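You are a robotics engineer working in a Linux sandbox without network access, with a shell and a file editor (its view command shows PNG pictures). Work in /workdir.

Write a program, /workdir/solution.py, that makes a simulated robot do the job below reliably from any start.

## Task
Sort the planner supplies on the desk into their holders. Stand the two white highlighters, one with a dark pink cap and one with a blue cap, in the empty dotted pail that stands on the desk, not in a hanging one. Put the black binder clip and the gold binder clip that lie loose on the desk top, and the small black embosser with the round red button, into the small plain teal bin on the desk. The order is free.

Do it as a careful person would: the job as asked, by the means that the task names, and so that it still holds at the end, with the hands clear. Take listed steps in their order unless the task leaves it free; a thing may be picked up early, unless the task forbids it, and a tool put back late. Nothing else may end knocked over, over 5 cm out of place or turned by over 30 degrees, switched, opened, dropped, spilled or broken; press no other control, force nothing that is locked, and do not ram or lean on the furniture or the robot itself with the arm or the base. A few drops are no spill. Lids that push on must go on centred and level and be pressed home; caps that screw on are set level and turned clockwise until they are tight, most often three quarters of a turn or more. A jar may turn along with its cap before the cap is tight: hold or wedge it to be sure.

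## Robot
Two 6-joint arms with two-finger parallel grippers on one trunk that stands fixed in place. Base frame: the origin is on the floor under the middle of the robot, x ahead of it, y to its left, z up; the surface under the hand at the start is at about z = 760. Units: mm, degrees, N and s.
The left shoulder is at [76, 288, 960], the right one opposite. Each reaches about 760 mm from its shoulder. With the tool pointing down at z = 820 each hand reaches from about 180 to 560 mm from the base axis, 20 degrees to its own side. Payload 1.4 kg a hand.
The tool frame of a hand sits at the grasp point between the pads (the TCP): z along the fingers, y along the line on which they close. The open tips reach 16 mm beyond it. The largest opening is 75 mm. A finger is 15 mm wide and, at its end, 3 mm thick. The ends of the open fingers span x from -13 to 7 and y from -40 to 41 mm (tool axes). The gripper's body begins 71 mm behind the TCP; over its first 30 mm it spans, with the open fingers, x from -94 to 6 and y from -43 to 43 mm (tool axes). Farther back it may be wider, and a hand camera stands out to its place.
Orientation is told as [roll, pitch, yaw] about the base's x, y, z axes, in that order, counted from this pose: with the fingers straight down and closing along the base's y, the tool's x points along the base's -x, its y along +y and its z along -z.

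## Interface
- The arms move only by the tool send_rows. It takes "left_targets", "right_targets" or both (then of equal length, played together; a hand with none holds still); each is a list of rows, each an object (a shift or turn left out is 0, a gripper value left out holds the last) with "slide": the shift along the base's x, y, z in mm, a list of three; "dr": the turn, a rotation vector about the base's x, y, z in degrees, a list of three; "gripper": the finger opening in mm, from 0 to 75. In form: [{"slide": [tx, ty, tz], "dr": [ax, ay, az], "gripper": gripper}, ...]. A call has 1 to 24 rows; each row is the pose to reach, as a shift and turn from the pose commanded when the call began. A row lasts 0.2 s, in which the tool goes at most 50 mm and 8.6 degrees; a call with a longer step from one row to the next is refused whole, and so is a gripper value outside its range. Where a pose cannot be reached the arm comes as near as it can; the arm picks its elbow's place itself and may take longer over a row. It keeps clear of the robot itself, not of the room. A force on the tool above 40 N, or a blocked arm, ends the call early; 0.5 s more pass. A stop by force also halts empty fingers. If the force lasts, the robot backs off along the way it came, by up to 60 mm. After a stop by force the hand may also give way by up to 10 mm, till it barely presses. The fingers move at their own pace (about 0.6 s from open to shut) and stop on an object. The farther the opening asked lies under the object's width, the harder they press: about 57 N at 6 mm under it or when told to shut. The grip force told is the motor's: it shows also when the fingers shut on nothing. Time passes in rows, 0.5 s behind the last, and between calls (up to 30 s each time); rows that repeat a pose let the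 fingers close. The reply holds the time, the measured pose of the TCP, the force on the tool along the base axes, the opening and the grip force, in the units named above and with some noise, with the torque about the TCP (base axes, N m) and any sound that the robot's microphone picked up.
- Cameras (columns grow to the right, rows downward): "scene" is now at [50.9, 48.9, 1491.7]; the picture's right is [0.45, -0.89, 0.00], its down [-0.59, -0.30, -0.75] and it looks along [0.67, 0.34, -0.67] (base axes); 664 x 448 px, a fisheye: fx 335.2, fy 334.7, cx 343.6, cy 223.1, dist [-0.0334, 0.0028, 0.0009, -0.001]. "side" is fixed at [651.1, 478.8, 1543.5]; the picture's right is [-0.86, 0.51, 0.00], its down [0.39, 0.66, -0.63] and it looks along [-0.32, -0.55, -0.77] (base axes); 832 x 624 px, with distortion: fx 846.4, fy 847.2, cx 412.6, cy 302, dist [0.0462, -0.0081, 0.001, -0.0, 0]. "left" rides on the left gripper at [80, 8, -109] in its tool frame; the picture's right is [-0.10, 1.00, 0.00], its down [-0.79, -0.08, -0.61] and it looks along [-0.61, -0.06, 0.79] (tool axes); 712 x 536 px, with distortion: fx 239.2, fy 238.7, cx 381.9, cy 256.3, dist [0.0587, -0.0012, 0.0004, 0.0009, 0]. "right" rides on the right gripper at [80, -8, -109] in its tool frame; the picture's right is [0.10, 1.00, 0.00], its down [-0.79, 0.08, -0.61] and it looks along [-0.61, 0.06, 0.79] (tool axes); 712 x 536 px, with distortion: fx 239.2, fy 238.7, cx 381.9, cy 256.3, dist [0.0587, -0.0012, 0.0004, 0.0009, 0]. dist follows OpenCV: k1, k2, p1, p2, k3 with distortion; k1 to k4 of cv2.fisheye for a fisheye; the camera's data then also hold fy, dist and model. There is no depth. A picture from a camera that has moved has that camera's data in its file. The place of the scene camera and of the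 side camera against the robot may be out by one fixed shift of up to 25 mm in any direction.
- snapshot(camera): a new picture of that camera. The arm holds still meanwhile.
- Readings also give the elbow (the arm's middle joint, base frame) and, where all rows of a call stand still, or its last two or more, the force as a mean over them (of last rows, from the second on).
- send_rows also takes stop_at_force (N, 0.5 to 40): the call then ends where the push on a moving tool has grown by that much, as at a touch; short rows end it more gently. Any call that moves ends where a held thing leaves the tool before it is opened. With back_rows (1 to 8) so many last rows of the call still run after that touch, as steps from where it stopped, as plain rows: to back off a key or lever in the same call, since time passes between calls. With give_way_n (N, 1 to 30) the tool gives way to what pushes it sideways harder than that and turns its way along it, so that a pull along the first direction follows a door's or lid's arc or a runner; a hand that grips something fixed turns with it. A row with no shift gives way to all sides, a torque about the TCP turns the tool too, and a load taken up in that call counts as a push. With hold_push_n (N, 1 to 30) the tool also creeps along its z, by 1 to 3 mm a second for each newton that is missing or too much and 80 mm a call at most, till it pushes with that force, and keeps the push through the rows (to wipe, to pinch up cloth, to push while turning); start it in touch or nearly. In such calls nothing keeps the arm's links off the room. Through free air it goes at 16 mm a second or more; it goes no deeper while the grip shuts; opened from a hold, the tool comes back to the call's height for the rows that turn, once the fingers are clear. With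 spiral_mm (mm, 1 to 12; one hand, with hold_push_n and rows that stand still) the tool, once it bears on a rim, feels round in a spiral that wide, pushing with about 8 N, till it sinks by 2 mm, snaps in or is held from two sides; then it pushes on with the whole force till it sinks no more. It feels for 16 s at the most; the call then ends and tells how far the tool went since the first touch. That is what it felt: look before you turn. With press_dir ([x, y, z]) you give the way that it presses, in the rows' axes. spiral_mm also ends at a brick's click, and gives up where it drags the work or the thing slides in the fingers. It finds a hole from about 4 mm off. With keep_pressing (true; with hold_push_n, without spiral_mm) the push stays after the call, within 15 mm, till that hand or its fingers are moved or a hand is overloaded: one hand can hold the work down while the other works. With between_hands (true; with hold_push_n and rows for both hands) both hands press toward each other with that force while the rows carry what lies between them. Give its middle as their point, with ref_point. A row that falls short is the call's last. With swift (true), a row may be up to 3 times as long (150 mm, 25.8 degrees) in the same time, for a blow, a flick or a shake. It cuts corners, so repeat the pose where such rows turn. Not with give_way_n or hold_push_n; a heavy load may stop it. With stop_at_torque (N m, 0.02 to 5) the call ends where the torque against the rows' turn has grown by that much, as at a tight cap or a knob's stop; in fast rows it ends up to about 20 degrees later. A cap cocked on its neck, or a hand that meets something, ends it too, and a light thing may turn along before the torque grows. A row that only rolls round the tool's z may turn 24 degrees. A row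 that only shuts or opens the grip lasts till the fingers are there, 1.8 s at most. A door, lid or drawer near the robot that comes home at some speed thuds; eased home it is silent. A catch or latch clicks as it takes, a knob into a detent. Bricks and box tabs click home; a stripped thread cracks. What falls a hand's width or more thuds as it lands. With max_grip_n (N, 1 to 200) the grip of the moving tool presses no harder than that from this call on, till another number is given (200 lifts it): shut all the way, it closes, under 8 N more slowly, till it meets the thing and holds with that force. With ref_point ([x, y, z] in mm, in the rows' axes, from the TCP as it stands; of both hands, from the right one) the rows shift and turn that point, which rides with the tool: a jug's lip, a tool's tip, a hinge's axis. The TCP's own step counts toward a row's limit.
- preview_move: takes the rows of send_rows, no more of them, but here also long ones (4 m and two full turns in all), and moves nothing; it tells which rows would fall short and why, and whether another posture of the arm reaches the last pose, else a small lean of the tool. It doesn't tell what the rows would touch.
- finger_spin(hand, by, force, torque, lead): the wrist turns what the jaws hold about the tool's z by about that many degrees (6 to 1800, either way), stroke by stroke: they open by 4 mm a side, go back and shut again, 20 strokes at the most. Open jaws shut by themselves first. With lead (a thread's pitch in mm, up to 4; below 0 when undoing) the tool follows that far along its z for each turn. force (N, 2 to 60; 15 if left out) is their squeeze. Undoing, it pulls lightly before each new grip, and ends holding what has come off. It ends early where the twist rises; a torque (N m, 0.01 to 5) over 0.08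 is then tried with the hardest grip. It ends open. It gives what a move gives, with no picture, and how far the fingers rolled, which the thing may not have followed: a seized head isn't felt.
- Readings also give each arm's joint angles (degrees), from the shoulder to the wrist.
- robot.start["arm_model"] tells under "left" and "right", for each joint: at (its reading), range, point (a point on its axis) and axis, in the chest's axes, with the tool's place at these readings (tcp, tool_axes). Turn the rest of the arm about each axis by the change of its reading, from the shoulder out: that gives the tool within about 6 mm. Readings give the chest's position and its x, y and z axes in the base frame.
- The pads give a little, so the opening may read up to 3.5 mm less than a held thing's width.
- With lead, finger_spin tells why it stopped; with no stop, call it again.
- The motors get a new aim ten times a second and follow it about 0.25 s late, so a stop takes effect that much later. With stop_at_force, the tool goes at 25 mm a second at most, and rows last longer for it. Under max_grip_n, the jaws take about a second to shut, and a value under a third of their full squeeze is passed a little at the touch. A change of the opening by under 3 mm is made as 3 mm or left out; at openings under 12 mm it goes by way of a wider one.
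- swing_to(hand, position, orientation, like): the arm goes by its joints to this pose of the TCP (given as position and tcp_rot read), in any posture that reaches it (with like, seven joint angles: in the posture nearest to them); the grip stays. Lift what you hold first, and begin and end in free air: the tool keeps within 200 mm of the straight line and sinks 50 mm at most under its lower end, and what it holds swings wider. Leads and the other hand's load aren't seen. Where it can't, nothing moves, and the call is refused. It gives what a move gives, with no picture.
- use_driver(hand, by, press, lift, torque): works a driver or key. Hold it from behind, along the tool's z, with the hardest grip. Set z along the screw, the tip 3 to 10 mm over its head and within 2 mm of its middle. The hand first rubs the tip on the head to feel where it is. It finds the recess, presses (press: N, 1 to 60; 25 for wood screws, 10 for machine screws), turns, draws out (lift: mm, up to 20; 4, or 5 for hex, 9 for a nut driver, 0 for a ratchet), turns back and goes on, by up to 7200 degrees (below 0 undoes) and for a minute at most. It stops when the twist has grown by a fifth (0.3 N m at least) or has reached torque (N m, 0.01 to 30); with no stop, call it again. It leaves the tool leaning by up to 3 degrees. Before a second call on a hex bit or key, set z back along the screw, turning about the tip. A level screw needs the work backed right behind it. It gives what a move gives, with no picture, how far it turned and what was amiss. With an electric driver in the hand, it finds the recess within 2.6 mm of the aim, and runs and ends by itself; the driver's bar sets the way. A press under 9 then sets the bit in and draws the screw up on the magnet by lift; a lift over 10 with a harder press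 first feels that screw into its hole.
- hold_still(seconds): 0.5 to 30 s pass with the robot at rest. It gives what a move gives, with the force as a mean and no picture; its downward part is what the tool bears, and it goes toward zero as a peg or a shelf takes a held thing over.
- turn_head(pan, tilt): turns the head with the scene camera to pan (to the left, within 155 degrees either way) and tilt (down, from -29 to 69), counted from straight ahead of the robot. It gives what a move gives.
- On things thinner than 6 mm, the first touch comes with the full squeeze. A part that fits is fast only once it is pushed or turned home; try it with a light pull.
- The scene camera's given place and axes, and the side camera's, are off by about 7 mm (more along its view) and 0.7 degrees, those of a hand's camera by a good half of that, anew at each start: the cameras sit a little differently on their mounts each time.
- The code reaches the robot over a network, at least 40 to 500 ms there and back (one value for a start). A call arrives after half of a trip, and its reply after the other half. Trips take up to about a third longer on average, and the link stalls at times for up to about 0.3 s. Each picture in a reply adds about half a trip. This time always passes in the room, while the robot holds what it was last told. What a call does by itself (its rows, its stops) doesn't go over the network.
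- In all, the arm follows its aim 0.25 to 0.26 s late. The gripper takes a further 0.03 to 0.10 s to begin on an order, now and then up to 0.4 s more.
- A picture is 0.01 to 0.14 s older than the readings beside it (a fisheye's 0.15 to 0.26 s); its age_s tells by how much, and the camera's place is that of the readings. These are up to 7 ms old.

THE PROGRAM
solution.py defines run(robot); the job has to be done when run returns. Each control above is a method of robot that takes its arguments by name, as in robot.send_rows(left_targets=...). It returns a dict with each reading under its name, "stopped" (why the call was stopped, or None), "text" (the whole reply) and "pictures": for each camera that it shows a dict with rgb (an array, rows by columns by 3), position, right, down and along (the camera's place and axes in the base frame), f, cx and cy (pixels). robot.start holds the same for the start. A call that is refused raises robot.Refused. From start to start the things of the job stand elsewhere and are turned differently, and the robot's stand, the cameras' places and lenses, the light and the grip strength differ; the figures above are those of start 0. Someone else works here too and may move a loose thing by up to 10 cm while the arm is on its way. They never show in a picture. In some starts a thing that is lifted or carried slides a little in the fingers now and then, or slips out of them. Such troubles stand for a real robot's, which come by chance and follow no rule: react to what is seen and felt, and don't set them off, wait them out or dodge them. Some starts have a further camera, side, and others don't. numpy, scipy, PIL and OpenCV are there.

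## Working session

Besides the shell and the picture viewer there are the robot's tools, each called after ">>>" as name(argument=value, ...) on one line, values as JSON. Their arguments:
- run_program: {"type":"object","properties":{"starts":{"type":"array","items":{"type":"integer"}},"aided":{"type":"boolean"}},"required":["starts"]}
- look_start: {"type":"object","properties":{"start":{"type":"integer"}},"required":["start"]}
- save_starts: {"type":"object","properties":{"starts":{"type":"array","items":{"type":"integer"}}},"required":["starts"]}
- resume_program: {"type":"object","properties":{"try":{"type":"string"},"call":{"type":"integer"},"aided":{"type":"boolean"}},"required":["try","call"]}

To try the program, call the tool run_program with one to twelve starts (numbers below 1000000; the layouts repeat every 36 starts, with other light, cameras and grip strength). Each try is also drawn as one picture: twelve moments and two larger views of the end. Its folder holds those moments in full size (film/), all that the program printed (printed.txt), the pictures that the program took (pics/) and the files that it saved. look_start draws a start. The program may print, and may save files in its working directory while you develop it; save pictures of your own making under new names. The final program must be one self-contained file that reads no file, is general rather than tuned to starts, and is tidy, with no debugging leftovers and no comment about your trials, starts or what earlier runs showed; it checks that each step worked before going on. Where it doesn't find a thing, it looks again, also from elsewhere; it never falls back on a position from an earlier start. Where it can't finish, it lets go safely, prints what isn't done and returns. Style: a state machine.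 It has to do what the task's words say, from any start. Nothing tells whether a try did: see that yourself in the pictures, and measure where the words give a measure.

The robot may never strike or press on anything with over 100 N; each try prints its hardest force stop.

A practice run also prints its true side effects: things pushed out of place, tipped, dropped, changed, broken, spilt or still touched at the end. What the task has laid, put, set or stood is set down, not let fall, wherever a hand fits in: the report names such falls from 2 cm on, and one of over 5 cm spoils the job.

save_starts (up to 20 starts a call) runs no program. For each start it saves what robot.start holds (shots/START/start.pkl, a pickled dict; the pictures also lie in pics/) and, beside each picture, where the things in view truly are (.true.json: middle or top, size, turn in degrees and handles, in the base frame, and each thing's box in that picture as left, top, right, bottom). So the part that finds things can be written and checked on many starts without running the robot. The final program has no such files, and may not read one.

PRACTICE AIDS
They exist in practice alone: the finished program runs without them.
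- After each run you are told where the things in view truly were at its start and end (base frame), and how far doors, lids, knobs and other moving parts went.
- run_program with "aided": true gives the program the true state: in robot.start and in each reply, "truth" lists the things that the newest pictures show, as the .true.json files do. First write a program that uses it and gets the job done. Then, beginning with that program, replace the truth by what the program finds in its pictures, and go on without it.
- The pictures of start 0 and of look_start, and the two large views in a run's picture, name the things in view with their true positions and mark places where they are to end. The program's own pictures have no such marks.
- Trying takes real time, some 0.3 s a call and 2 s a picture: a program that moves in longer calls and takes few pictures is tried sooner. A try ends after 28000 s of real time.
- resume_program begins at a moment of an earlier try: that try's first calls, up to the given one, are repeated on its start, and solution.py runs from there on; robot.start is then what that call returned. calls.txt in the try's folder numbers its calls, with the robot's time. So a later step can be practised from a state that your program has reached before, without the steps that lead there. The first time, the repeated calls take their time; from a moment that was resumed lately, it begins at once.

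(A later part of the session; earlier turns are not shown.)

>>> run_program(starts=[16], aided=true)

```text
start 16: the program ran to its end; ended at 638 s after 363 calls; force stops 1, the hardest at 40 N; side effects: none; picture: runs/008_start16/film.png
truly, at the start (base frame, mm): highlighter middle [481.0, 58.0, 766.0], turned -103.0 degrees; third dotted pail top [553.0, -124.0, 764.0], turned 123.0 degrees; highlighter middle [397.0, -150.0, 766.0], turned -72.0 degrees; flower embosser middle [623.0, 19.0, 770.0], turned -95.0 degrees; mini bin middle [473.0, 223.0, 790.0], turned 60.0 degrees; binder clip middle [389.0, -15.0, 768.0], turned -8.0 degrees; binder clip middle [371.0, 86.0, 768.0], turned 103.0 degrees; dotted pail middle [553.0, -124.0, 845.0], turned 123.0 degrees; washi tape roll middle [500.0, 330.0, 767.0], turned -90.0 degrees; artificial succulent middle [645.0, 147.0, 827.0], turned -90.0 degrees; embosser button middle [622.0, 16.0, 801.0], slid to -0.0 (shut 0.0, open 7.0)
truly, at the end (base frame, mm): highlighter middle [488.0, 56.0, 766.0], turned -99.0 degrees; third dotted pail top [553.0, -125.0, 764.0], turned 124.0 degrees; highlighter middle [547.0, -159.0, 832.0], turned -71.0 degrees; flower embosser middle [491.0, 240.0, 790.0], turned -28.0 degrees; mini bin middle [475.0, 225.0, 790.0], turned 62.0 degrees; binder clip middle [459.0, 217.0, 772.0], turned -33.0 degrees; binder clip middle [481.0, 239.0, 772.0], turned 55.0 degrees; paint brush middle [435.0, 610.0, 764.0], turned -87.0 degrees
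truly, parts that move: embosser button slides from 0 (shut) to 7 (open) mm: -0 at the start, -0 to -0 on the way, -0 at the end; hutch drawer slides from 0 (shut) to 164 (open) mm: 0 at the start, 0 to 0 on the way, 0 at the end
grip: the fingers missed the pink highlighter
grip: the fingers missed the pink highlighter
grip: the fingers missed the pink highlighter
grip: the fingers missed the pink highlighter
grip: the fingers missed the pink highlighter
grip: the fingers missed the pink highlighter
grip: the fingers missed the pink highlighter
lower: stopped in row 5 (right hand): the force on the tool passed its limit at 40 N (the readings are from after the stop); the commanded pose is now the measured one
Done: the gold clip is in the bin.
Done: the black clip is in the bin.
The blue highlighter was put in the pail, but is not seen there.
Not done: the pink highlighter is not in the pail.
Done: the embosser is in the bin.
real 901 cpu 74 calls 363 pics 116
```

```bash
cd /workdir && ls && ls runs && wc -l src/*
```

```text
a.txt
base.py
base2.py
build.py
cal1.py
cal2.py
cal3.py
col.py
crop.py
dev.py
devtail.py
err.py
geo.py
kin.py
lay.py
mont.py
ov1.py
ov2.py
pics
runs
sfm.py
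shape1.pkl
shape1.py
shots
solution.py
src
start0
t1.py
t2.py
tmp.py
tmp2.py
v
003_start0
004_start0
005_start11
005_start16
005_start4
006_start16
007_start16
008_start16
  251 src/p1_geometry.py
  144 src/p2_things.py
  194 src/p3_vision.py
  267 src/p4_world.py
  224 src/p5_plan.py
  413 src/p6_job.py
 1493 total
```

```bash
cd /workdir && cat src/p1_geometry.py src/p2_things.py
```

```text
"""Sort the planner supplies: highlighters into the pail, clips and embosser into the bin.

Things are found by fitting the outlines of their known shapes to the pictures. The same
outlines calibrate the arms and cameras while the job goes on. Grips, set-downs and ways are
planned against a model of the desk, and a state machine (class Job) checks every step.

Lengths are in mm, angles in radians, and poses are 4 x 4 matrices, alone or in batches.
"""

import enum
from collections import Counter, namedtuple

import cv2
import numpy as np
from scipy.ndimage import gaussian_filter1d, map_coordinates
from scipy.spatial.transform import Rotation

DEG = np.pi / 180
DESK_Z = 760.0
X, Y, Z = np.eye(3)
DOWN = np.diag([-1.0, 1, -1, 1])
DICE = np.random.default_rng(0)


# ---------------------------------------------------------------------------- geometry

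def shift(offset):
    offset = np.asarray(offset, float)
    pose = np.tile(np.eye(4), offset.shape[:-1] + (1, 1))
    pose[..., :3, 3] = offset
    return pose


def turn(axis, angle=1.0):
    """The turn about axis by angle; without an angle, axis is a rotation vector."""
    vector = np.asarray(axis, float) * np.asarray(angle, float)[..., None]
    pose = shift(np.zeros(vector.shape))
    matrices = Rotation.from_rotvec(vector.reshape(-1, 3)).as_matrix()
    pose[..., :3, :3] = matrices.reshape(vector.shape + (3,))
    return pose


def xyz(x, y, z):
    return np.stack(np.broadcast_arrays(x, y, z), -1).astype(float)


def grid(xs, ys, zs):
    return xyz(*np.meshgrid(xs, ys, zs)).reshape(-1, 3)


def origin(pose):
    return pose[..., :3, 3]


def inverse(pose):
    return np.linalg.inv(pose)


def length(vector):
    return np.linalg.norm(vector, axis=-1)


def unit(vector):
    return vector / (length(vector)[..., None] + 1e-9)


def bearing(vector):
    return np.arctan2(vector[..., 1], vector[..., 0])


def ramp(value, zero_at, one_at):
    return np.clip((value - zero_at) / (one_at - zero_at), 0, 1)


def excess(value, limit):
    return np.maximum(value - limit, 0)


def carry(pose, points):
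    """Points given in a pose's own frame, in the frame that the pose is given in."""
    return points @ np.swapaxes(pose[..., :3, :3], -1, -2) + origin(pose)[..., None, :]


def balls(centres, radius):
    """Rows of x, y, z and radius."""
    centres = np.reshape(centres, (-1, 3))
    return np.c_[centres, np.full(len(centres), radius)].astype(float)


def carry_balls(pose, rows):
    centres = carry(pose, rows[..., :3])
    return np.concatenate([centres, 0 * centres[..., :1] + rows[..., 3:]], -1)


def bottom(rows):
    return (rows[..., 2] - rows[..., 3]).min(-1)


def nudged(pose, twist):
    """The pose shifted by twist[:3] and turned about its own origin by twist[3:]."""
    moved = turn(twist[..., 3:]) @ pose
    moved[..., :3, 3] = origin(pose) + twist[..., :3]
    return moved


def twist_between(start, end):
    rotation = end[..., :3, :3] @ np.swapaxes(start[..., :3, :3], -1, -2)
    return np.concatenate([origin(end) - origin(start),
                           Rotation.from_matrix(rotation).as_rotvec()], -1)


def apart(first, second, distance, angle):
    """How far two poses differ, as a multiple of this distance or of this angle."""
    twist = twist_between(first, second)
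    return np.maximum(length(twist[..., :3]) / distance, length(twist[..., 3:]) / angle)


def cheapest(cost, ranges, draws, rounds, seeds=(), enough=-np.inf):
    """The values within ranges with the least batched cost: random draws, then bred further."""
    low, high = np.array(ranges, float).T
    values = np.vstack([*seeds, DICE.uniform(low, high, (draws, len(low)))])
    costs = cost(values)
    for scale in np.geomspace(0.15, 0.015, rounds):
        if costs.min() <= enough:
            break
        best = np.argsort(costs)[:16]
        parent, first, second = values[DICE.choice(best, (3, 128))]
        noise = DICE.normal(size=parent.shape) * (DICE.random(parent.shape) < 0.5)
        steps = 0.8 * (first - second) + scale * noise * (high - low)
        children = np.clip(parent + DICE.random((len(parent), 1)) * steps, low, high)
        values, costs = np.vstack([values[best], children]), np.r_[costs[best], cost(children)]
    return values[costs.argmin()], costs.min()


# ---------------------------------------------------------------------------- the robot's build

# Rows of balls that fill a finger: their z, the x of the rearmost, their radius and number.
FINGER = np.vstack([balls(grid(np.linspace(back, 7 - radius, count), radius, z), radius)
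                    for z, back, radius, count in (
                        (14, -2, 2, 2), (8, -8, 2.5, 3), (2, -12, 3, 3), (-5, -17, 3.8, 4),
                        (-13, -23, 4.8, 4), (-24, -31, 7, 4), (-38, -44, 10.5, 4),
                        (-56, -84, 15, 5))])
PALM = np.vstack([balls(grid([-80, -44, -8], [-29, 0, 29], -76), 18),
                  balls(grid(-44, 0, [-105, -135, -165]), 33),
                  balls(grid([0, 25, 50], 0, -120), 11), balls(grid(89, [-6, 6], -120), 25)])
LINKS = {1: balls(grid(0, 0, [170, 264]), 52),
         2: balls(grid([50, 100, 150, 200], 0, 55), 40),
         3: balls([[0, 0, 0], [35, 0, 50], [74, 0, 68]], 42)}


def hand_balls(gap):
    """Balls that fill the hand at this opening, in the tool frame."""
    gap = np.asarray(gap, float)[..., None, None]
    finger = FINGER + gap * [0, 0.5, 0, 0]
    return np.concatenate([finger, finger * [1, -1, 1, 1], PALM + 0 * gap], -2)


class HeadModel:
    """The errors in the told place of the head camera."""

    spread = np.repeat([12, 0.8 * DEG], 3)
    drift = np.repeat([0.2, 0.02 * DEG], 3)

    def __init__(self):
        self.errors = np.zeros(6)

    def frames(self, told, errors):
        """The camera's carrier in the base frame, and the camera on its carrier."""
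        carrier = shift(errors[..., :3]) @ told @ turn(errors[..., 3:])
        return carrier, shift(0 * errors[..., :3])


class ArmModel:
    """An arm's kinematics, and the errors of its joints, its foot and its camera's mount."""

    spread = np.repeat([1 * DEG, 3 * DEG, 10, 4, 0.3 * DEG], 3)
    drift = np.repeat([0.07 * DEG, 0.2 * DEG, 0.8, 0.05, 0], 3)
    axes = (Z, Y, Y, Y, Z, X)
    links = ((20, 0, 0), (0, 0, 264), (245, 0, 60), (74, 0, 0), (0, 0, 0), (166.3, 0, -44))
    tool_turn = turn(Y, 90 * DEG)
    lowest = np.array([-140, -84, -60, -85, -85, -115]) * DEG
    highest = np.array([140, 114, 72, 85, 85, 115]) * DEG
    sag_per_lever = np.array([0, 0.001, 0.0017, 0.003, 0.008, 0]) * DEG

    def __init__(self, side, mount):
        self.foot = np.array([60.0, 300.0 * side, 960.0])
        self.parked = np.array([80 * side, -30, 45, 15, 0, 0]) * DEG
        self.mount = mount
        self.errors = np.zeros(15)

    def chain(self, joints):
        """The frames after each of the six joints, and the tool's, as the motors read them."""
        frames, frame = [], shift(self.foot)
        for index, (axis, link) in enumerate(zip(self.axes, self.links)):
            frames.append(frame @ turn(axis, joints[..., index]))
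            frame = frames[-1] @ shift(link)
        return np.array(frames + [frame @ self.tool_turn])

    def solve(self, tool):
        """Joints for a read tool pose, elbow up, and by how many mm it is out of reach."""
        flange = tool @ inverse(shift(self.links[5]) @ self.tool_turn)
        wrist = origin(flange) - self.foot
        swing = bearing(wrist)
        local = turn(Z, -swing) @ flange
        pitch = np.arctan2(-local[..., 2, 0], local[..., 0, 0])
        yaw = np.arcsin(np.clip(local[..., 1, 0], -1, 1))
        roll = np.arctan2(-local[..., 1, 2], local[..., 1, 1])
        out = length(wrist[..., :2]) - self.links[0][0] - self.links[3][0] * np.cos(pitch)
        up = wrist[..., 2] + self.links[3][0] * np.sin(pitch)
        upper, fore, span = length(self.links[1]), length(self.links[2]), np.hypot(out, up)
        lift = np.arccos(np.clip((upper**2 + span**2 - fore**2) / (2 * upper * span), -1, 1))
        bend = np.arccos(np.clip((upper**2 + fore**2 - span**2) / (2 * upper * fore), -1, 1))
        shoulder = np.pi / 2 - np.arctan2(up, out) - lift
        elbow = np.pi / 2 + np.arctan2(self.links[2][2], self.links[2][0]) - bend
        joints = np.stack([swing, shoulder, elbow, pitch - shoulder - elbow, yaw, roll], -1)
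        return joints, excess(span, upper + fore)

    def sag(self, joints):
        frames = self.chain(joints)
        weight_at = origin(frames[5]) + 70 * frames[5][..., :3, 0]
        levers = [(np.cross(weight_at - origin(frame), -Z) * (frame[..., :3, :3] @ axis)).sum(-1)
                  for frame, axis in zip(frames, self.axes)]
        return np.stack(levers, -1) * self.sag_per_lever

    def true_chain(self, joints, errors):
        """Where the frames really are when the motors read these joints."""
        return shift(errors[..., 6:9]) @ self.chain(joints + self.sag(joints) + errors[..., :6])

    def joints_for(self, tool):
        """What the motors must read for the tool to be really here, and the mm out of reach."""
        bent, short = self.solve(shift(-self.errors[6:9]) @ tool)
        bent = bent - self.errors[:6]
        return bent - self.sag(bent), short

    def overreach(self, joints):
        """By how many degrees the worst joint is out of its range; below 0 within it."""
        return np.maximum(self.lowest - joints, joints - self.highest).max(-1) / DEG

    def frames(self, told, errors):
        """The tool in the base frame and the camera on the tool, for a told camera pose."""
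        joints = self.solve(told @ inverse(self.mount))[0]
        mount = shift(errors[..., 9:12]) @ self.mount @ turn(errors[..., 12:])
        return self.true_chain(joints, errors)[-1], mount

    def body(self, joints, *riders):
        """Balls that fill the arm, and the balls that ride with its tool, in the base frame."""
        frames = self.true_chain(joints, self.errors)
        return np.concatenate([carry_balls(frames[index], rows) for index, rows in LINKS.items()]
                              + [carry_balls(frames[-1], rows) for rows in riders], -2)


# ---------------------------------------------------------------------------- the things

def corner_distance(first, second):
    inside = np.minimum(np.maximum(first, second), 0)
    return inside + np.sqrt(excess(first, 0) ** 2 + excess(second, 0) ** 2)


class Solid(namedtuple("Solid", "x y z corner taper wall", defaults=(0, 0, 0))):
    """An upright box over three ranges; it may have round corners, narrow down and be hollow."""

    def distance(self, points):
        x, y, z = np.moveaxis(points, -1, 0)
        dx, dy, dz = (np.maximum(low - value, value - high)
                      for value, (low, high) in zip((x, y, z), self))
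        out = corner_distance(dx + self.corner, dy + self.corner) - self.corner
        out = out + self.taper * excess(self.z[1], z)
        return corner_distance(np.maximum(out, -out - self.wall) if self.wall else out, dz)


class Arch(namedtuple("Arch", "x y z")):
    """A wire bent to a half ellipse that spans three ranges."""

    def points(self, angles):
        return xyz(self.x[1] * np.cos(angles), 0, self.z[0] + np.ptp(self.z) * np.sin(angles))

    def distance(self, points):
        rise = excess(points[..., 2], self.z[0]) / np.ptp(self.z)
        nearest = self.points(np.arctan2(rise, points[..., 0] / self.x[1]))
        return length(points - nearest) - self.y[1]


def ring(half_x, half_y, corner, z, count=32):
    angle = (np.arange(count) + 0.5) * 2 * np.pi / count
    cos, sin = np.cos(angle), np.sin(angle)
    return xyz(np.sign(cos) * (half_x - corner) + corner * cos,
               np.sign(sin) * (half_y - corner) + corner * sin, z)


def lathe(profile, count=40):
    return np.vstack([ring(radius, radius, radius, z, count) for z, radius in profile])


def globe(count):
    latitudes = np.linspace(-1.5, 1.5, count // 2 + 1)
    return lathe(zip(np.sin(latitudes), np.cos(latitudes)), count)


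# A shape's frame lies on the desk under it. The cameras see its convex parts, with a usual
# score; the hand avoids its solids; its balls fill it when it is carried. If its parts look
# alike at several even turns, its thin wires tell these apart.
Part = namedtuple("Part", "colour corners")
Shape = namedtuple("Shape", "parts usual_score solids balls pinch turns wires",
                   defaults=((), None, None, 1, None))

# The fingers close on a point of the shape, which may slide along its x, with their place this
# far beyond the TCP. The hand faces the shape's x turned by facing, give or take the play.
Pinch = namedtuple("Pinch", "point slide beyond facing play force")


def highlighter(cap_colour):
    lying = shift(6.5 * Z) @ turn(Y, 90 * DEG)
    cap = carry(lying, lathe([(-67.5, 4), (-63, 6), (-20.5, 6)], 12))
    barrel = carry(lying, lathe([(-20.5, 5.6), (40, 5.6), (67.5, 4.4)], 12))
    return Shape([Part(cap_colour, cap), Part("white", barrel)], 0.7,
                 [Solid((-68, 68), (-6.5, 6.5), (0, 13))],
                 balls(grid(np.linspace(-61.5, 61.5, 12), 0, 6.5), 6.5),
                 Pinch(6.5 * Z, 56, 10, 0, 0, 45))


def binder_clip(colour):
    ends = [-12.3, 12.3]
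    body = np.vstack([grid(ends, -5.5, [0, 15.5]), grid(ends, 8.3, 7.7)])
    levers = np.linspace(grid([-4.5, 4.5], -10, [2, 13]), grid([-4.5, 4.5], -22, [2, 13]), 8, axis=1)
    return Shape([Part(colour, body)], 0.75, [Solid((-12.5, 12.5), (-22, 8), (0, 16))],
                 balls([*grid([-6, 6], 1, 7.7), *grid(0, [-8, -16], 7.7)], 7.7),
                 Pinch(7.7 * Z, 0, 9, 90 * DEG, 0, 30), turns=2, wires=levers)


def fingertips(gap):
    tip = np.array([[7, 0, 15], [7, 3, 15], [7, 0, -14], [7, 8, -14], [-3, 0, 13], [-20, 0, -7]])
    return Shape([Part("dark", (tip + gap / 2 * Y) * [1, side, 1]) for side in (1, -1)], 0.8)


BUTTON = shift([4, 0, 43.5]) @ turn(Y, 20 * DEG)
EMBOSSER = Shape([Part("red", carry(BUTTON, globe(20) * [24.5, 17, 11])),
                  Part("dark", grid([-26, 26], [-21.3, 21.3], [0, 16.4]))], 0.65,
                 [Solid((-27, 28), (-22, 22), (0, 57))],
                 np.vstack([balls(grid([-21, -7, 7, 21], [-16, 0, 16], 7), 7),
                            balls(carry(BUTTON, grid([-12, 12], 0, 0)), 14)]),
                 Pinch(origin(BUTTON), 0, 4, 0, 90 * DEG, 30))
BIN = Shape([Part("teal", np.vstack([ring(49.9, 42.6, 12, 56.3), ring(43.7, 36.2, 8, 2.4)]))], 0.9,
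            [Solid((-50, 50), (-42.7, 42.7), (0, 60), 12, 0.11, 3)])
HANDLE = Arch((-51, 51), (-2, 2), (97, 168))
PAIL = Shape([Part("teal", lathe([(0, 36), (106, 50)]))], 0.58,
             [Solid((-50, 50), (-50, 50), (0, 110), 50, 0.125, 4), HANDLE],
             turns=120, wires=HANDLE.points(np.linspace(0.25, np.pi - 0.25, 40))[None])
PLANT = Shape([Part("white", lathe([(0, 42), (84, 45.7)])),
               Part("dark", lathe([(84, 38), (120, 22)]))], 0.45,
              [Solid((-47, 47), (-47, 47), (0, 86), 47), Solid((-38, 38), (-38, 38), (0, 135), 38)])
TAPE = Shape([Part("pink", lathe([(0, 22), (15, 22)]))], 0.5,
             [Solid((-23, 23), (-23, 23), (0, 15), 23)])
HOLDER_FLOOR = 4.0

# The desk's frame lies on its top at the bend of its front edge, with x pointing to the hutch.
DESK_EDGE = np.array([[0, -700, 0], [0, 0, 0], [-147, 77, 0]])
INWARD = np.cross(unit(np.diff(DESK_EDGE, axis=0)), Z)
WORKTOP = Solid((-110, 385), (-560, 330), (-30, 0))
FURNITURE = {"hutch": Solid((374, 900), (-1200, 900), (0, 255)),
             "organiser": Solid((374, 900), (-1200, -125), (0, 450)),
             "drawer pull": Solid((346, 400), (170, 285), (135, 195)),
             "foil press": Solid((148, 345), (-925, -370), (0, 68), 15)}
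ROBOT_PLATE = Solid((-300, 160), (-410, 410), (0, 905))
ROBOT_STAND = [ROBOT_PLATE, Solid((-80, 70), (-60, 60), (0, 1600), 50),
               *(Solid((5, 115), (y - 55, y + 55), (0, 1000), 55) for y in (-300, 300))]


def edge_margin(points):
    """How far points in the desk's frame lie inside its front edge."""
    return (points @ INWARD.T).max(-1)


class Place(enum.Enum):
    UNKNOWN = enum.auto()
    DESK = enum.auto()
    HAND = enum.auto()
    HOLDER = enum.auto()


class Thing:
    """A thing: its shape, its holder, and its pose in the base frame and, held, in the tool's."""

    spread = np.array([30, 30, 0.5, 0.3 * DEG, 0.3 * DEG, 20 * DEG])
    drift = np.array([0.2, 0.2, 0, 0, 0, 0.3 * DEG])

    def __init__(self, name, shape, holder=None):
        self.name, self.shape, self.holder = name, shape, holder
        self.place, self.pose = Place.UNKNOWN, np.eye(4)
        self.held = None
        self.turn_votes = np.zeros(shape.turns)

    def hulls(self):
        return [carry(self.pose, part.corners) for part in self.shape.parts]
```

```bash
cd /workdir && cat src/p3_vision.py
```

```text
# ---------------------------------------------------------------------------- pictures

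# For each colour, the mix of red, green and blue that falls off at the edge of such a part.
EDGE_MIXES = {"teal": (-1, 1, 0), "red": (1, -1, 0), "pink": (1, -1, 0), "blue": (-1, 0, 1),
              "white": (-0.5, -0.5, 1), "gold": (1, 0, -1), "dark": (-0.3, -0.3, -0.3)}

# After a twist t of the pose, the outline misses the edges by slopes @ t - misses sigmas.
Sighting = namedtuple("Sighting", "pose score slopes misses")
NOTHING = Sighting(None, 0, None, None)


def sample(image, pixels, order=1):
    return map_coordinates(image, [pixels[..., 1], pixels[..., 0]], order=order)


def told_pose(data):
    left, _, right = np.linalg.svd(np.array([data["right"], data["down"], data["along"]]).T)
    pose = shift(data["position"])
    pose[:3, :3] = left @ right
    return pose


class Picture:
    """A camera's picture, with maps of how well each pixel fits each of the things' colours."""

    def __init__(self, data, model):
        self.data, self.model, self.told = data, model, told_pose(data)
        self.rgb = cv2.GaussianBlur(np.asarray(data["rgb"], np.float32), (0, 0), 0.6)
        self.colours, self.edges, self.shade = {}, {}, None

    def frames(self):
        return self.model.frames(self.told, self.model.errors)

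    def camera(self):
        return np.matmul(*self.frames())

    def balance(self, desk_colour):
        """Makes the maps, with all colours taken relative to that of the desk."""
        rgb = self.rgb / desk_colour
        red, green, blue = np.moveaxis(np.log(rgb + 0.06), -1, 0)
        light, redness, blueness = rgb.mean(-1), red - green, blue - green
        colours = {"teal": ramp(redness, -0.15, -0.4) * ramp(blueness, 0.6, 0.35),
                   "blue": ramp(blueness, 0.35, 0.7) * ramp(redness, 0.2, 0),
                   "pink": ramp(redness, 0.25, 0.65) * ramp(blueness, -0.35, -0.1),
                   "red": ramp(redness, 0.7, 1.2) * ramp(blueness, 0.7, 0.4),
                   "gold": ramp(blueness, -0.25, -0.6) * ramp(redness, 1.0, 0.7)}
        colours = {name: fit * ramp(light, 0.05, 0.12) for name, fit in colours.items()}
        plain = 1 - np.max(list(colours.values()), 0)
        colours["white"] = plain * ramp(blueness - 0.15 * light, -0.08, 0.1) * ramp(light, 0.2, 0.4)
        colours["dark"] = plain * ramp(light, 0.45, 0.18)
        self.colours, self.shade = colours, np.log(light + 0.1)
        self.edges = {name: rgb @ np.float32(mix) for name, mix in EDGE_MIXES.items()}

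    def project(self, points):
        """Pixels for points in the camera's frame."""
        data, dist = self.data, self.data["dist"]
        x, y, z = np.moveaxis(points, -1, 0)
        off_axis = np.sqrt(x * x + y * y) + 1e-9
        if data["model"] == "fisheye":
            angle = np.arctan2(off_axis, z)
            scale = angle * np.polyval([*dist[::-1], 1], angle**2) / off_axis
            u, v = x * scale, y * scale
        else:
            z = np.maximum(z, off_axis / 3)
            x, y, square = x / z, y / z, (off_axis / z) ** 2
            scale = np.polyval([dist[4], dist[1], dist[0], 1], square)
            scale = scale + 2 * (dist[2] * y + dist[3] * x)
            u, v = x * scale + dist[3] * square, y * scale + dist[2] * square
        return np.stack([data["f"] * u + data["cx"], data["fy"] * v + data["cy"]], -1)


class View:
    """A picture as taken from a camera pose, with a mask of where nothing is in the way."""

    def __init__(self, picture, camera, mask=None):
        self.picture, self.camera = picture, camera
        self.mask = np.ones(picture.rgb.shape[:2], np.uint8) if mask is None else mask

    def project(self, points):
        return self.picture.project((points - origin(self.camera)) @ self.camera[:3, :3])

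    def pixels_per_mm(self, points):
        return self.picture.data["f"] / length(points - origin(self.camera))

    def without(self, hulls):
        """This view, with these convex sets of points masked out as well."""
        mask = self.mask.copy()
        for points in hulls:
            if (points.mean(0) - origin(self.camera)) @ self.camera[:3, 2] > 30:
                polygon = cv2.convexHull(self.project(points).round().astype(np.int32))
                cv2.fillConvexPoly(mask, polygon, 0)
                cv2.polylines(mask, [polygon], True, 0, 3)
        return View(self.picture, self.camera, mask)

    def shows(self, points):
        return sample(self.mask, self.project(points), order=0) > 0

    def outline(self, part, poses, count=24, facets=20):
        """Points evenly spread round a part's outline, with their pixels and outward normals."""
        corners = carry(poses, part.corners)
        pixels = self.project(corners)
        angle = np.linspace(0, 2 * np.pi, facets + 1)
        each = np.arange(len(poses))[:, None]
        outermost = (np.c_[np.cos(angle), np.sin(angle)] @ pixels.swapaxes(1, 2)).argmax(-1)
        polygon, sides = corners[each, outermost], np.diff(pixels[each, outermost], axis=1)
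        spans = length(sides) + 1e-9
        ends = spans.cumsum(1)
        stations = (np.arange(count) + 0.5) / count * ends[:, -1:]
        side = (ends[:, None] < stations[..., None]).sum(-1)
        back = ((ends[each, side] - stations) / spans[each, side])[..., None]
        points = back * polygon[each, side] + (1 - back) * polygon[each, side + 1]
        return points, self.project(points), unit(sides)[each, side][..., ::-1] * [1, -1]

    def share_shown(self, shape, pose):
        return np.mean([self.shows(self.outline(part, pose[None])[0]) for part in shape.parts])

    def score(self, shape, poses):
        """How much more of its colours a shape has within its outline than around; usually 1."""
        total, weight = 0, 0.15 * len(shape.parts)
        for part in shape.parts:
            _, pixels, normals = self.outline(part, poses)
            outward = pixels - pixels.mean(1, keepdims=True)
            offsets = [-0.4 * outward, -1.3 * normals, 1.7 * normals, 2.5 * normals + 0.3 * outward]
            fits = sample(self.picture.colours[part.colour], pixels + np.array(offsets))
            shown = sample(self.mask, pixels, order=0)
            total = total + (np.tensordot([0.5, 0.5, -0.5, -0.7], fits, 1) * shown).mean(1)
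            weight = weight + shown.mean(1)
        return 1.15 * total / weight / shape.usual_score

    def find(self, shape, poses, freedom):
        """The best match near any of these poses, which may be nudged by about freedom."""
        if len(poses) == 0:
            return NOTHING
        for scale in (1, 0.7, 0.4, 0.2):
            best = poses[np.argsort(-self.score(shape, poses))[:10]]
            steps = scale * freedom * DICE.normal(size=(150, 6))
            poses = np.concatenate([best, nudged(DICE.choice(best, len(steps)), steps)])
        return self.fit(shape, poses[self.score(shape, poses).argmax()], freedom)

    def likely(self, shape, poses):
        """Those of many poses that put each part near some of its colour, the best first."""
        total = 0
        for part in shape.parts:
            middles = carry(poses, part.corners.mean(0)[None])[:, 0]
            blur = 0.7 * part.corners.std(0).min() * np.median(self.pixels_per_mm(middles))
            colour = cv2.GaussianBlur(self.picture.colours[part.colour] * self.mask, (0, 0), blur)
            fits = sample(colour, self.project(middles))
            total = total + np.minimum(fits, 0.4 if part is shape.parts[0] else 0.15)
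        order = np.argsort(-total, kind="stable")[:2000]
        return poses[order[total[order] > 0.14]]

    def edge_misses(self, part, pose, reach):
        """Rows of how a twist shifts an outline's point, and how far off the nearest edge is."""
        points, pixels, normals = (item[0] for item in self.outline(part, pose[None], 48, 120))
        offsets = np.arange(-reach - 1, reach + 1.01, 0.2)
        crossings = pixels[:, None] + offsets[:, None] * normals[:, None]
        profiles = sample(self.picture.edges[part.colour], crossings)
        falls = -5 * gaussian_filter1d(profiles, 4, order=1)
        misses, strength = offsets[falls.argmax(1)], falls.max(1)
        usable = sample(self.mask, crossings, order=0).all(1)
        usable &= (abs(misses) < reach - 0.5) & (strength > 0.02)
        moved = carry(nudged(pose, 1e-4 * np.eye(6)) @ inverse(pose), points)
        slopes = ((self.project(moved) - pixels) * normals).sum(-1).T / 1e-4
        noise = 0.3 + 0.4 * self.pixels_per_mm(points) + 0.02 / strength.clip(0.02)
        return (np.c_[slopes, misses] / noise[:, None])[usable]

    def fit(self, shape, pose, freedom):
        """Draws the shape's outline onto the nearest edges of its colours."""
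        step, total = np.zeros(6), np.zeros(6)
        for reach in (4, 3.5, 3, 3):
            pose = nudged(pose, step)
            rows = np.vstack([self.edge_misses(part, pose, reach) for part in shape.parts])
            step = np.zeros(6)
            for _ in range(3):
                weighted = rows / np.sqrt(5 + 5 * (rows[:, :6] @ step - rows[:, 6]) ** 2)[:, None]
                slopes, misses = weighted[:, :6], weighted[:, 6]
                step = np.linalg.solve(slopes.T @ slopes + np.diag(freedom**-2),
                                       slopes.T @ misses - total * freedom**-2)
            total += step
        reduced = np.linalg.qr(np.vstack([weighted, np.zeros((7, 7))]), mode="r")[:6]
        return Sighting(pose, self.score(shape, pose[None])[0], reduced[:, :6], reduced[:, 6])

    def wire_scores(self, wires):
        """How much more clearly than usual a thin line runs along each of these curves."""
        pixels = self.project(wires)
        normals = unit(np.gradient(pixels, axis=-2))[..., ::-1] * [1, -1]
        across = (1.5 + 2 * self.pixels_per_mm(wires)[..., None]) * normals
        shades = sample(self.picture.shade, pixels + np.multiply.outer(np.arange(-5, 6) / 3, across))
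        left, middle, right = shades[:-6], shades[3:-3], shades[6:]
        ridges = (abs(2 * middle - left - right) - abs(left - right)).max(0).clip(0, 0.5)
        shown = self.shows(wires) * (1 - sample(self.picture.colours["teal"], pixels))
        return ((ridges - (ridges * shown).sum() / (shown.sum() + 1)) * shown).mean(-1)
```

```bash
cd /workdir && cat src/p4_world.py
```

```text
# ---------------------------------------------------------------------------- what is known

# How far a search may nudge a pose, as twists.
ON_DESK = np.array([4, 4, 0.1, 0.1 * DEG, 0.1 * DEG, 15 * DEG])
NEARBY = np.array([2, 2, 2, 0.5 * DEG, 0.5 * DEG, 4 * DEG])
IN_FINGERS = np.array([5, 1, 5, 1.5 * DEG, 6 * DEG, 1.5 * DEG])
IN_HOLDER = np.array([2, 2, 1, 3 * DEG, 3 * DEG, 8 * DEG])

# Scores that confirm a thing where it is expected, and that make out a thing anywhere.
CONFIRMED, RECOGNISED = 0.45, 0.7
BALL = 1.15 * globe(8)
FAR = 70.0


class World:
    """The places of the desk and the things, and the robot's errors, in one Kalman filter."""

    def __init__(self, models):
        self.bin, self.pail = Thing("bin", BIN), Thing("pail", PAIL)
        self.embosser = Thing("embosser", EMBOSSER, self.bin)
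        self.pens = [Thing(f"{colour} highlighter", highlighter(colour), self.pail)
                     for colour in ("blue", "pink")]
        self.clips = [Thing("gold clip", binder_clip("gold"), self.bin),
                      Thing("black clip", binder_clip("dark"), self.bin)]
        self.bystanders = [Thing("plant", PLANT), Thing("tape", TAPE)]
        self.things = [self.bin, self.pail, *self.pens, self.embosser, *self.bystanders,
                       *self.clips]
        self.models = models
        members = models + self.things
        ends = np.cumsum([len(member.spread) for member in members])
        self.slots = {member: slice(end - len(member.spread), end)
                      for member, end in zip(members, ends)}
        self.covariance = np.diag(np.concatenate([member.spread for member in members]) ** 2)
        self.desk = None
        self.desk_colours = {}

    def on_desk(self, *left_out):
        return [thing for thing in self.things
                if thing.place is Place.DESK and thing not in left_out]

    def contents(self, holder):
        return [thing for thing in self.things
                if thing.place is Place.HOLDER and thing.holder is holder]

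    def fixtures(self):
        return ([(self.desk, solid) for solid in FURNITURE.values() if self.desk is not None]
                + [(np.eye(4), solid) for solid in ROBOT_STAND])

    def obstacles(self, *left_out):
        """Each solid that the arms have to avoid, with its pose."""
        things = self.on_desk() + self.contents(self.pail) + self.contents(self.bin)
        return self.fixtures() + solids_of([thing for thing in things if thing not in left_out])

    def loosen(self, member, spread):
        slot = self.slots[member]
        self.covariance[slot, slot] += np.diag(spread**2)

    def put(self, thing, pose):
        """Takes a thing to lie on the desk at about this pose, forgetting where it was."""
        for inside in self.contents(thing):
            inside.pose = shift(origin(pose) - origin(thing.pose)) @ inside.pose
        turns = bearing((inverse(thing.pose) @ pose)[:3, 0]) / (2 * np.pi) * thing.shape.turns
        still_valid = 1 if length(origin(pose) - origin(thing.pose)) < 15 else 0.05
        thing.turn_votes = still_valid * np.roll(thing.turn_votes, -round(turns))
        thing.place, thing.pose = Place.DESK, pose
        self.covariance[self.slots[thing]] = self.covariance[:, self.slots[thing]] = 0
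        self.loosen(thing, thing.spread)

    def let_go(self, thing, pose, holder):
        """Takes a thing to come to rest below this pose, in a holder or on the desk."""
        flat = shift(xyz(*origin(pose)[:2], DESK_Z)) @ turn(Z, bearing(pose[:3, 0]))
        if holder is None:
            self.put(thing, flat)
        else:
            thing.place = Place.HOLDER
            thing.pose = pose if holder is self.pail else shift(HOLDER_FLOOR * Z) @ flat

    def appearances(self, view, thing, steps):
        """Where a thing (None: the tool) seems to be, were the estimates off by these steps."""
        model = view.picture.model
        carrier, mount = model.frames(view.picture.told, model.errors + steps[:, self.slots[model]])
        poses = carrier if thing is None else nudged(thing.pose, steps[:, self.slots[thing]])
        return view.camera @ inverse(carrier @ mount) @ poses

    def absorb(self, view, thing, sighting):
        """Corrects all estimates by a sighting, unless it contradicts them."""
        size = len(self.covariance)
        step, probes = np.zeros(size), 1e-5 * np.eye(size + 1, size, -1)
        noise = (25 if thing in self.bystanders else 1) * np.eye(6)
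        for _ in range(2):
            twists = twist_between(sighting.pose, self.appearances(view, thing, step + probes))
            slopes = sighting.slopes @ (twists[1:] - twists[0]).T / 1e-5
            news = sighting.misses - sighting.slopes @ twists[0] + slopes @ step
            trust = inverse(slopes @ self.covariance @ slopes.T + noise)
            gain = self.covariance @ slopes.T @ trust
            step = gain @ news
        TRACE("chi", thing, news @ trust @ news)
        if news @ trust @ news > 35:
            return False
        kept = np.eye(size) - gain @ slopes
        self.covariance = kept @ self.covariance @ kept.T + gain @ noise @ gain.T
        for model in self.models:
            model.errors = model.errors + step[self.slots[model]]
        for other in self.on_desk():
            other.pose = nudged(other.pose, step[self.slots[other]])
        return True

    def expected(self, view, thing, shape):
        """The best match of a thing among the poses that the estimates leave open."""
        steps = DICE.multivariate_normal(np.zeros(len(self.covariance)), self.covariance, 400,
                                         check_valid="ignore", method="eigh")
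        steps *= np.linspace(0, 2, len(steps))[:, None]
        return view.find(shape, self.appearances(view, thing, steps), NEARBY)

    def anywhere(self, view, thing):
        """The best match of a thing on the free part of the worktop."""
        spots = xyz(DICE.uniform(*WORKTOP.x, 80000), DICE.uniform(*WORKTOP.y, 80000), 0)
        spots = carry(self.desk, spots[edge_margin(spots) > -5])
        taken = [(other.pose, other.shape.solids[0]._replace(wall=0))
                 for other in self.on_desk(thing)]
        room = clearances(balls(spots + 10 * Z, 0)[:, None], taken + self.fixtures()).min(0)
        spots = spots[room > 0.5 * thing.shape.solids[0].y[1]]
        poses = shift(spots) @ turn(Z, DICE.uniform(0, 2 * np.pi, len(spots)))
        return view.find(thing.shape, view.likely(thing.shape, poses), ON_DESK)

    def locate(self, view, thing):
        """Looks for a thing where it was, then all over; whether it is seen, None if hidden."""
        view.camera = view.picture.camera()
        view = view.without([hull for other in self.on_desk(thing) for hull in other.hulls()])
        near = far = NOTHING
        if thing.place is Place.DESK:
            if view.share_shown(thing.shape, thing.pose) < 0.3:
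                return None
            self.loosen(thing, thing.drift)
            near = self.expected(view, thing, thing.shape)
        if near.score < RECOGNISED:
            far = self.anywhere(view, thing)
        elif thing in self.clips:
            turned = thing.pose @ turn(Z, np.linspace(-90, 90, 30) * DEG)
            far = view.find(thing.shape, turned, ON_DESK / 2)
        TRACE("score", thing, near, far)
        if far.score > max(RECOGNISED, near.score + 0.1):
            self.put(thing, far.pose)
            return self.absorb(view, thing, far)
        if near.score < CONFIRMED:
            return False
        if self.absorb(view, thing, near):
            return True
        self.put(thing, thing.pose)
        return self.absorb(view, thing, near)

    def find_desk(self, view):
        """Fits the desk's front edge to where its bright top borders on the dark floor."""
        points = np.linspace(DESK_EDGE[:-1], DESK_EDGE[1:], 30)

        def pose(values):
            return shift(xyz(values[..., 0], values[..., 1], DESK_Z)) @ turn(Z, values[..., 2])

        def cost(values):
            total = 0
            for width in (4, 12, 30):
                sides = np.array([carry(pose(values), (points + way * INWARD).reshape(-1, 3))
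                                  for way in (width, -width)])
                inner, outer = sample(view.picture.shade, view.project(sides))
                steps = ramp(inner - outer, 0.1, 0.6) * ramp(inner, -0.9, -0.5)
                total = total + ((0.3 - steps) * view.shows(sides).all(0)).mean(1)
            return total

        values, least = cheapest(cost, [(100, 500), (-350, 350), (-1.1, 1.1)], 8000, 14)
        LOG("desk", values[:2], round(values[2] / DEG, 1), round(least, 2))
        if least < -0.6:
            self.desk = pose(values)

    def find_wires(self, view, thing):
        """Turns a thing so that its wires lie where the pictures so far show thin lines."""
        angles = np.linspace(0, 2 * np.pi, thing.shape.turns, endpoint=False)
        poses = thing.pose @ turn(Z, angles)
        wires = carry(poses[:, None], thing.shape.wires)
        thing.turn_votes += view.wire_scores(wires).mean(1)
        TRACE("handle", thing, view.wire_scores(wires).mean(1))
        best = (thing.turn_votes + 0.002 * np.cos(angles)).argmax()
        thing.pose, thing.turn_votes = poses[best], np.roll(thing.turn_votes, -best)

    def find_fingertips(self, picture, gap):
        """Learns how the camera sits on the hand from where it shows the fingertips."""
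        roots = carry(picture.frames()[0], grid([-20, 7], [-70, 70], [-13, -50]))
        view = View(picture, picture.camera()).without([roots])
        sighting = self.expected(view, None, fingertips(gap))
        TRACE("score", None, sighting, NOTHING)
        if sighting.score > CONFIRMED:
            self.absorb(view, None, sighting)

    def find_in_holder(self, view, thing, least_score):
        """Looks for a thing in its holder, and tells whether it is seen there."""
        count = 6000
        spin = turn(Z, DICE.uniform(0, 2 * np.pi, count))
        if thing in self.pens:
            slope = DICE.choice([-1, 1], count) * DICE.uniform(52, 80, count) * DEG
            spots = DICE.uniform([-22, -22, 62], [22, 22, 74], (count, 3))
            lying = spin @ turn(Y, slope) @ shift(-6.5 * Z)
        else:
            spots = DICE.uniform([-36, -28, HOLDER_FLOOR], [36, 28, 22], (count, 3))
            lying = spin @ turn(DICE.normal(0, 10 * DEG, (count, 3)))
        poses = view.likely(thing.shape, thing.holder.pose @ shift(spots) @ lying)
        sighting = view.find(thing.shape, poses, IN_HOLDER)
        TRACE("inside", thing, sighting)
        if sighting.score > least_score:
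            thing.place, thing.pose = Place.HOLDER, sighting.pose
        return sighting.score > least_score

    def open_view(self, picture, robot_balls):
        """A view of the picture with the robot masked out and the colours set by the desk's."""
        hulls = [row[:3] + row[3] * BALL for row in robot_balls]
        hulls += [grid([0, ROBOT_PLATE.x[1]], [y, y + 82], ROBOT_PLATE.z[1])
                  for y in np.arange(*ROBOT_PLATE.y, 82)]
        view = View(picture, picture.camera()).without(hulls)
        if self.desk is None:
            spots = grid(np.linspace(350, 550, 20), np.linspace(-250, 200, 20), DESK_Z)
        else:
            spots = carry(self.desk, grid(np.linspace(20, 370, 25), np.linspace(-360, 160, 30), 0))
        bare = view.without([hull for thing in self.on_desk() for hull in thing.hulls()])
        spots = spots[bare.shows(spots)]
        if len(spots) > 12:
            columns, rows = view.project(spots).astype(int).T
            self.desk_colours[picture.model] = np.median(picture.rgb[rows, columns], 0) + 1
        picture.balance(self.desk_colours.get(picture.model, picture.rgb.mean((0, 1)) + 1))
        self.loosen(picture.model, picture.model.drift)
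        return view

    def observe(self, view):
        """Updates the things on the desk; maps each to whether it is seen, None if hidden."""
        seen = {thing: self.locate(view, thing) for thing in self.things
                if thing.place in (Place.DESK, Place.UNKNOWN)}
        view.camera = view.picture.camera()
        for thing in self.things:
            if seen.get(thing) and thing.shape.turns > 1:
                self.find_wires(view, thing)
        return seen


def find_in_fingers(view, thing):
    """Updates how a thing sits in the hand whose camera gave this view."""
    view = View(view.picture, view.picture.frames()[1], view.mask)
    slips = np.linspace(0, 2.5, 600)[:, None] * IN_FINGERS * DICE.normal(size=(600, 6))
    sighting = view.find(thing.shape, nudged(np.eye(4), slips) @ thing.held, IN_FINGERS)
    TRACE("held", thing, sighting, view.score(thing.shape, thing.held[None])[0])
    if sighting.score > CONFIRMED:
        thing.held = sighting.pose


def solids_of(things):
    return [(thing.pose, solid) for thing in things for solid in thing.shape.solids]


def clearances(rows, obstacles):
    """For each (pose, solid), how near the nearest of these balls comes to it, FAR at most."""
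    flat = np.ascontiguousarray(rows.reshape(-1, 4).T, np.float32)
    lows, highs = flat[:3] - flat[3], flat[:3] + flat[3]
    result = np.full((len(obstacles), flat.shape[1] // rows.shape[-2]), FAR)
    for nearest, (pose, solid) in zip(result, obstacles):
        box = carry(pose, grid(*solid[:3])).astype(np.float32)[..., None]
        close = np.flatnonzero(((highs > box.min(0) - FAR) & (lows < box.max(0) + FAR)).all(0))
        local = (flat[:3, close].T - origin(pose)) @ pose[:3, :3]
        np.minimum.at(nearest, close // rows.shape[-2], solid.distance(local) - flat[3, close])
    return result.reshape((len(obstacles),) + rows.shape[:-2])
```

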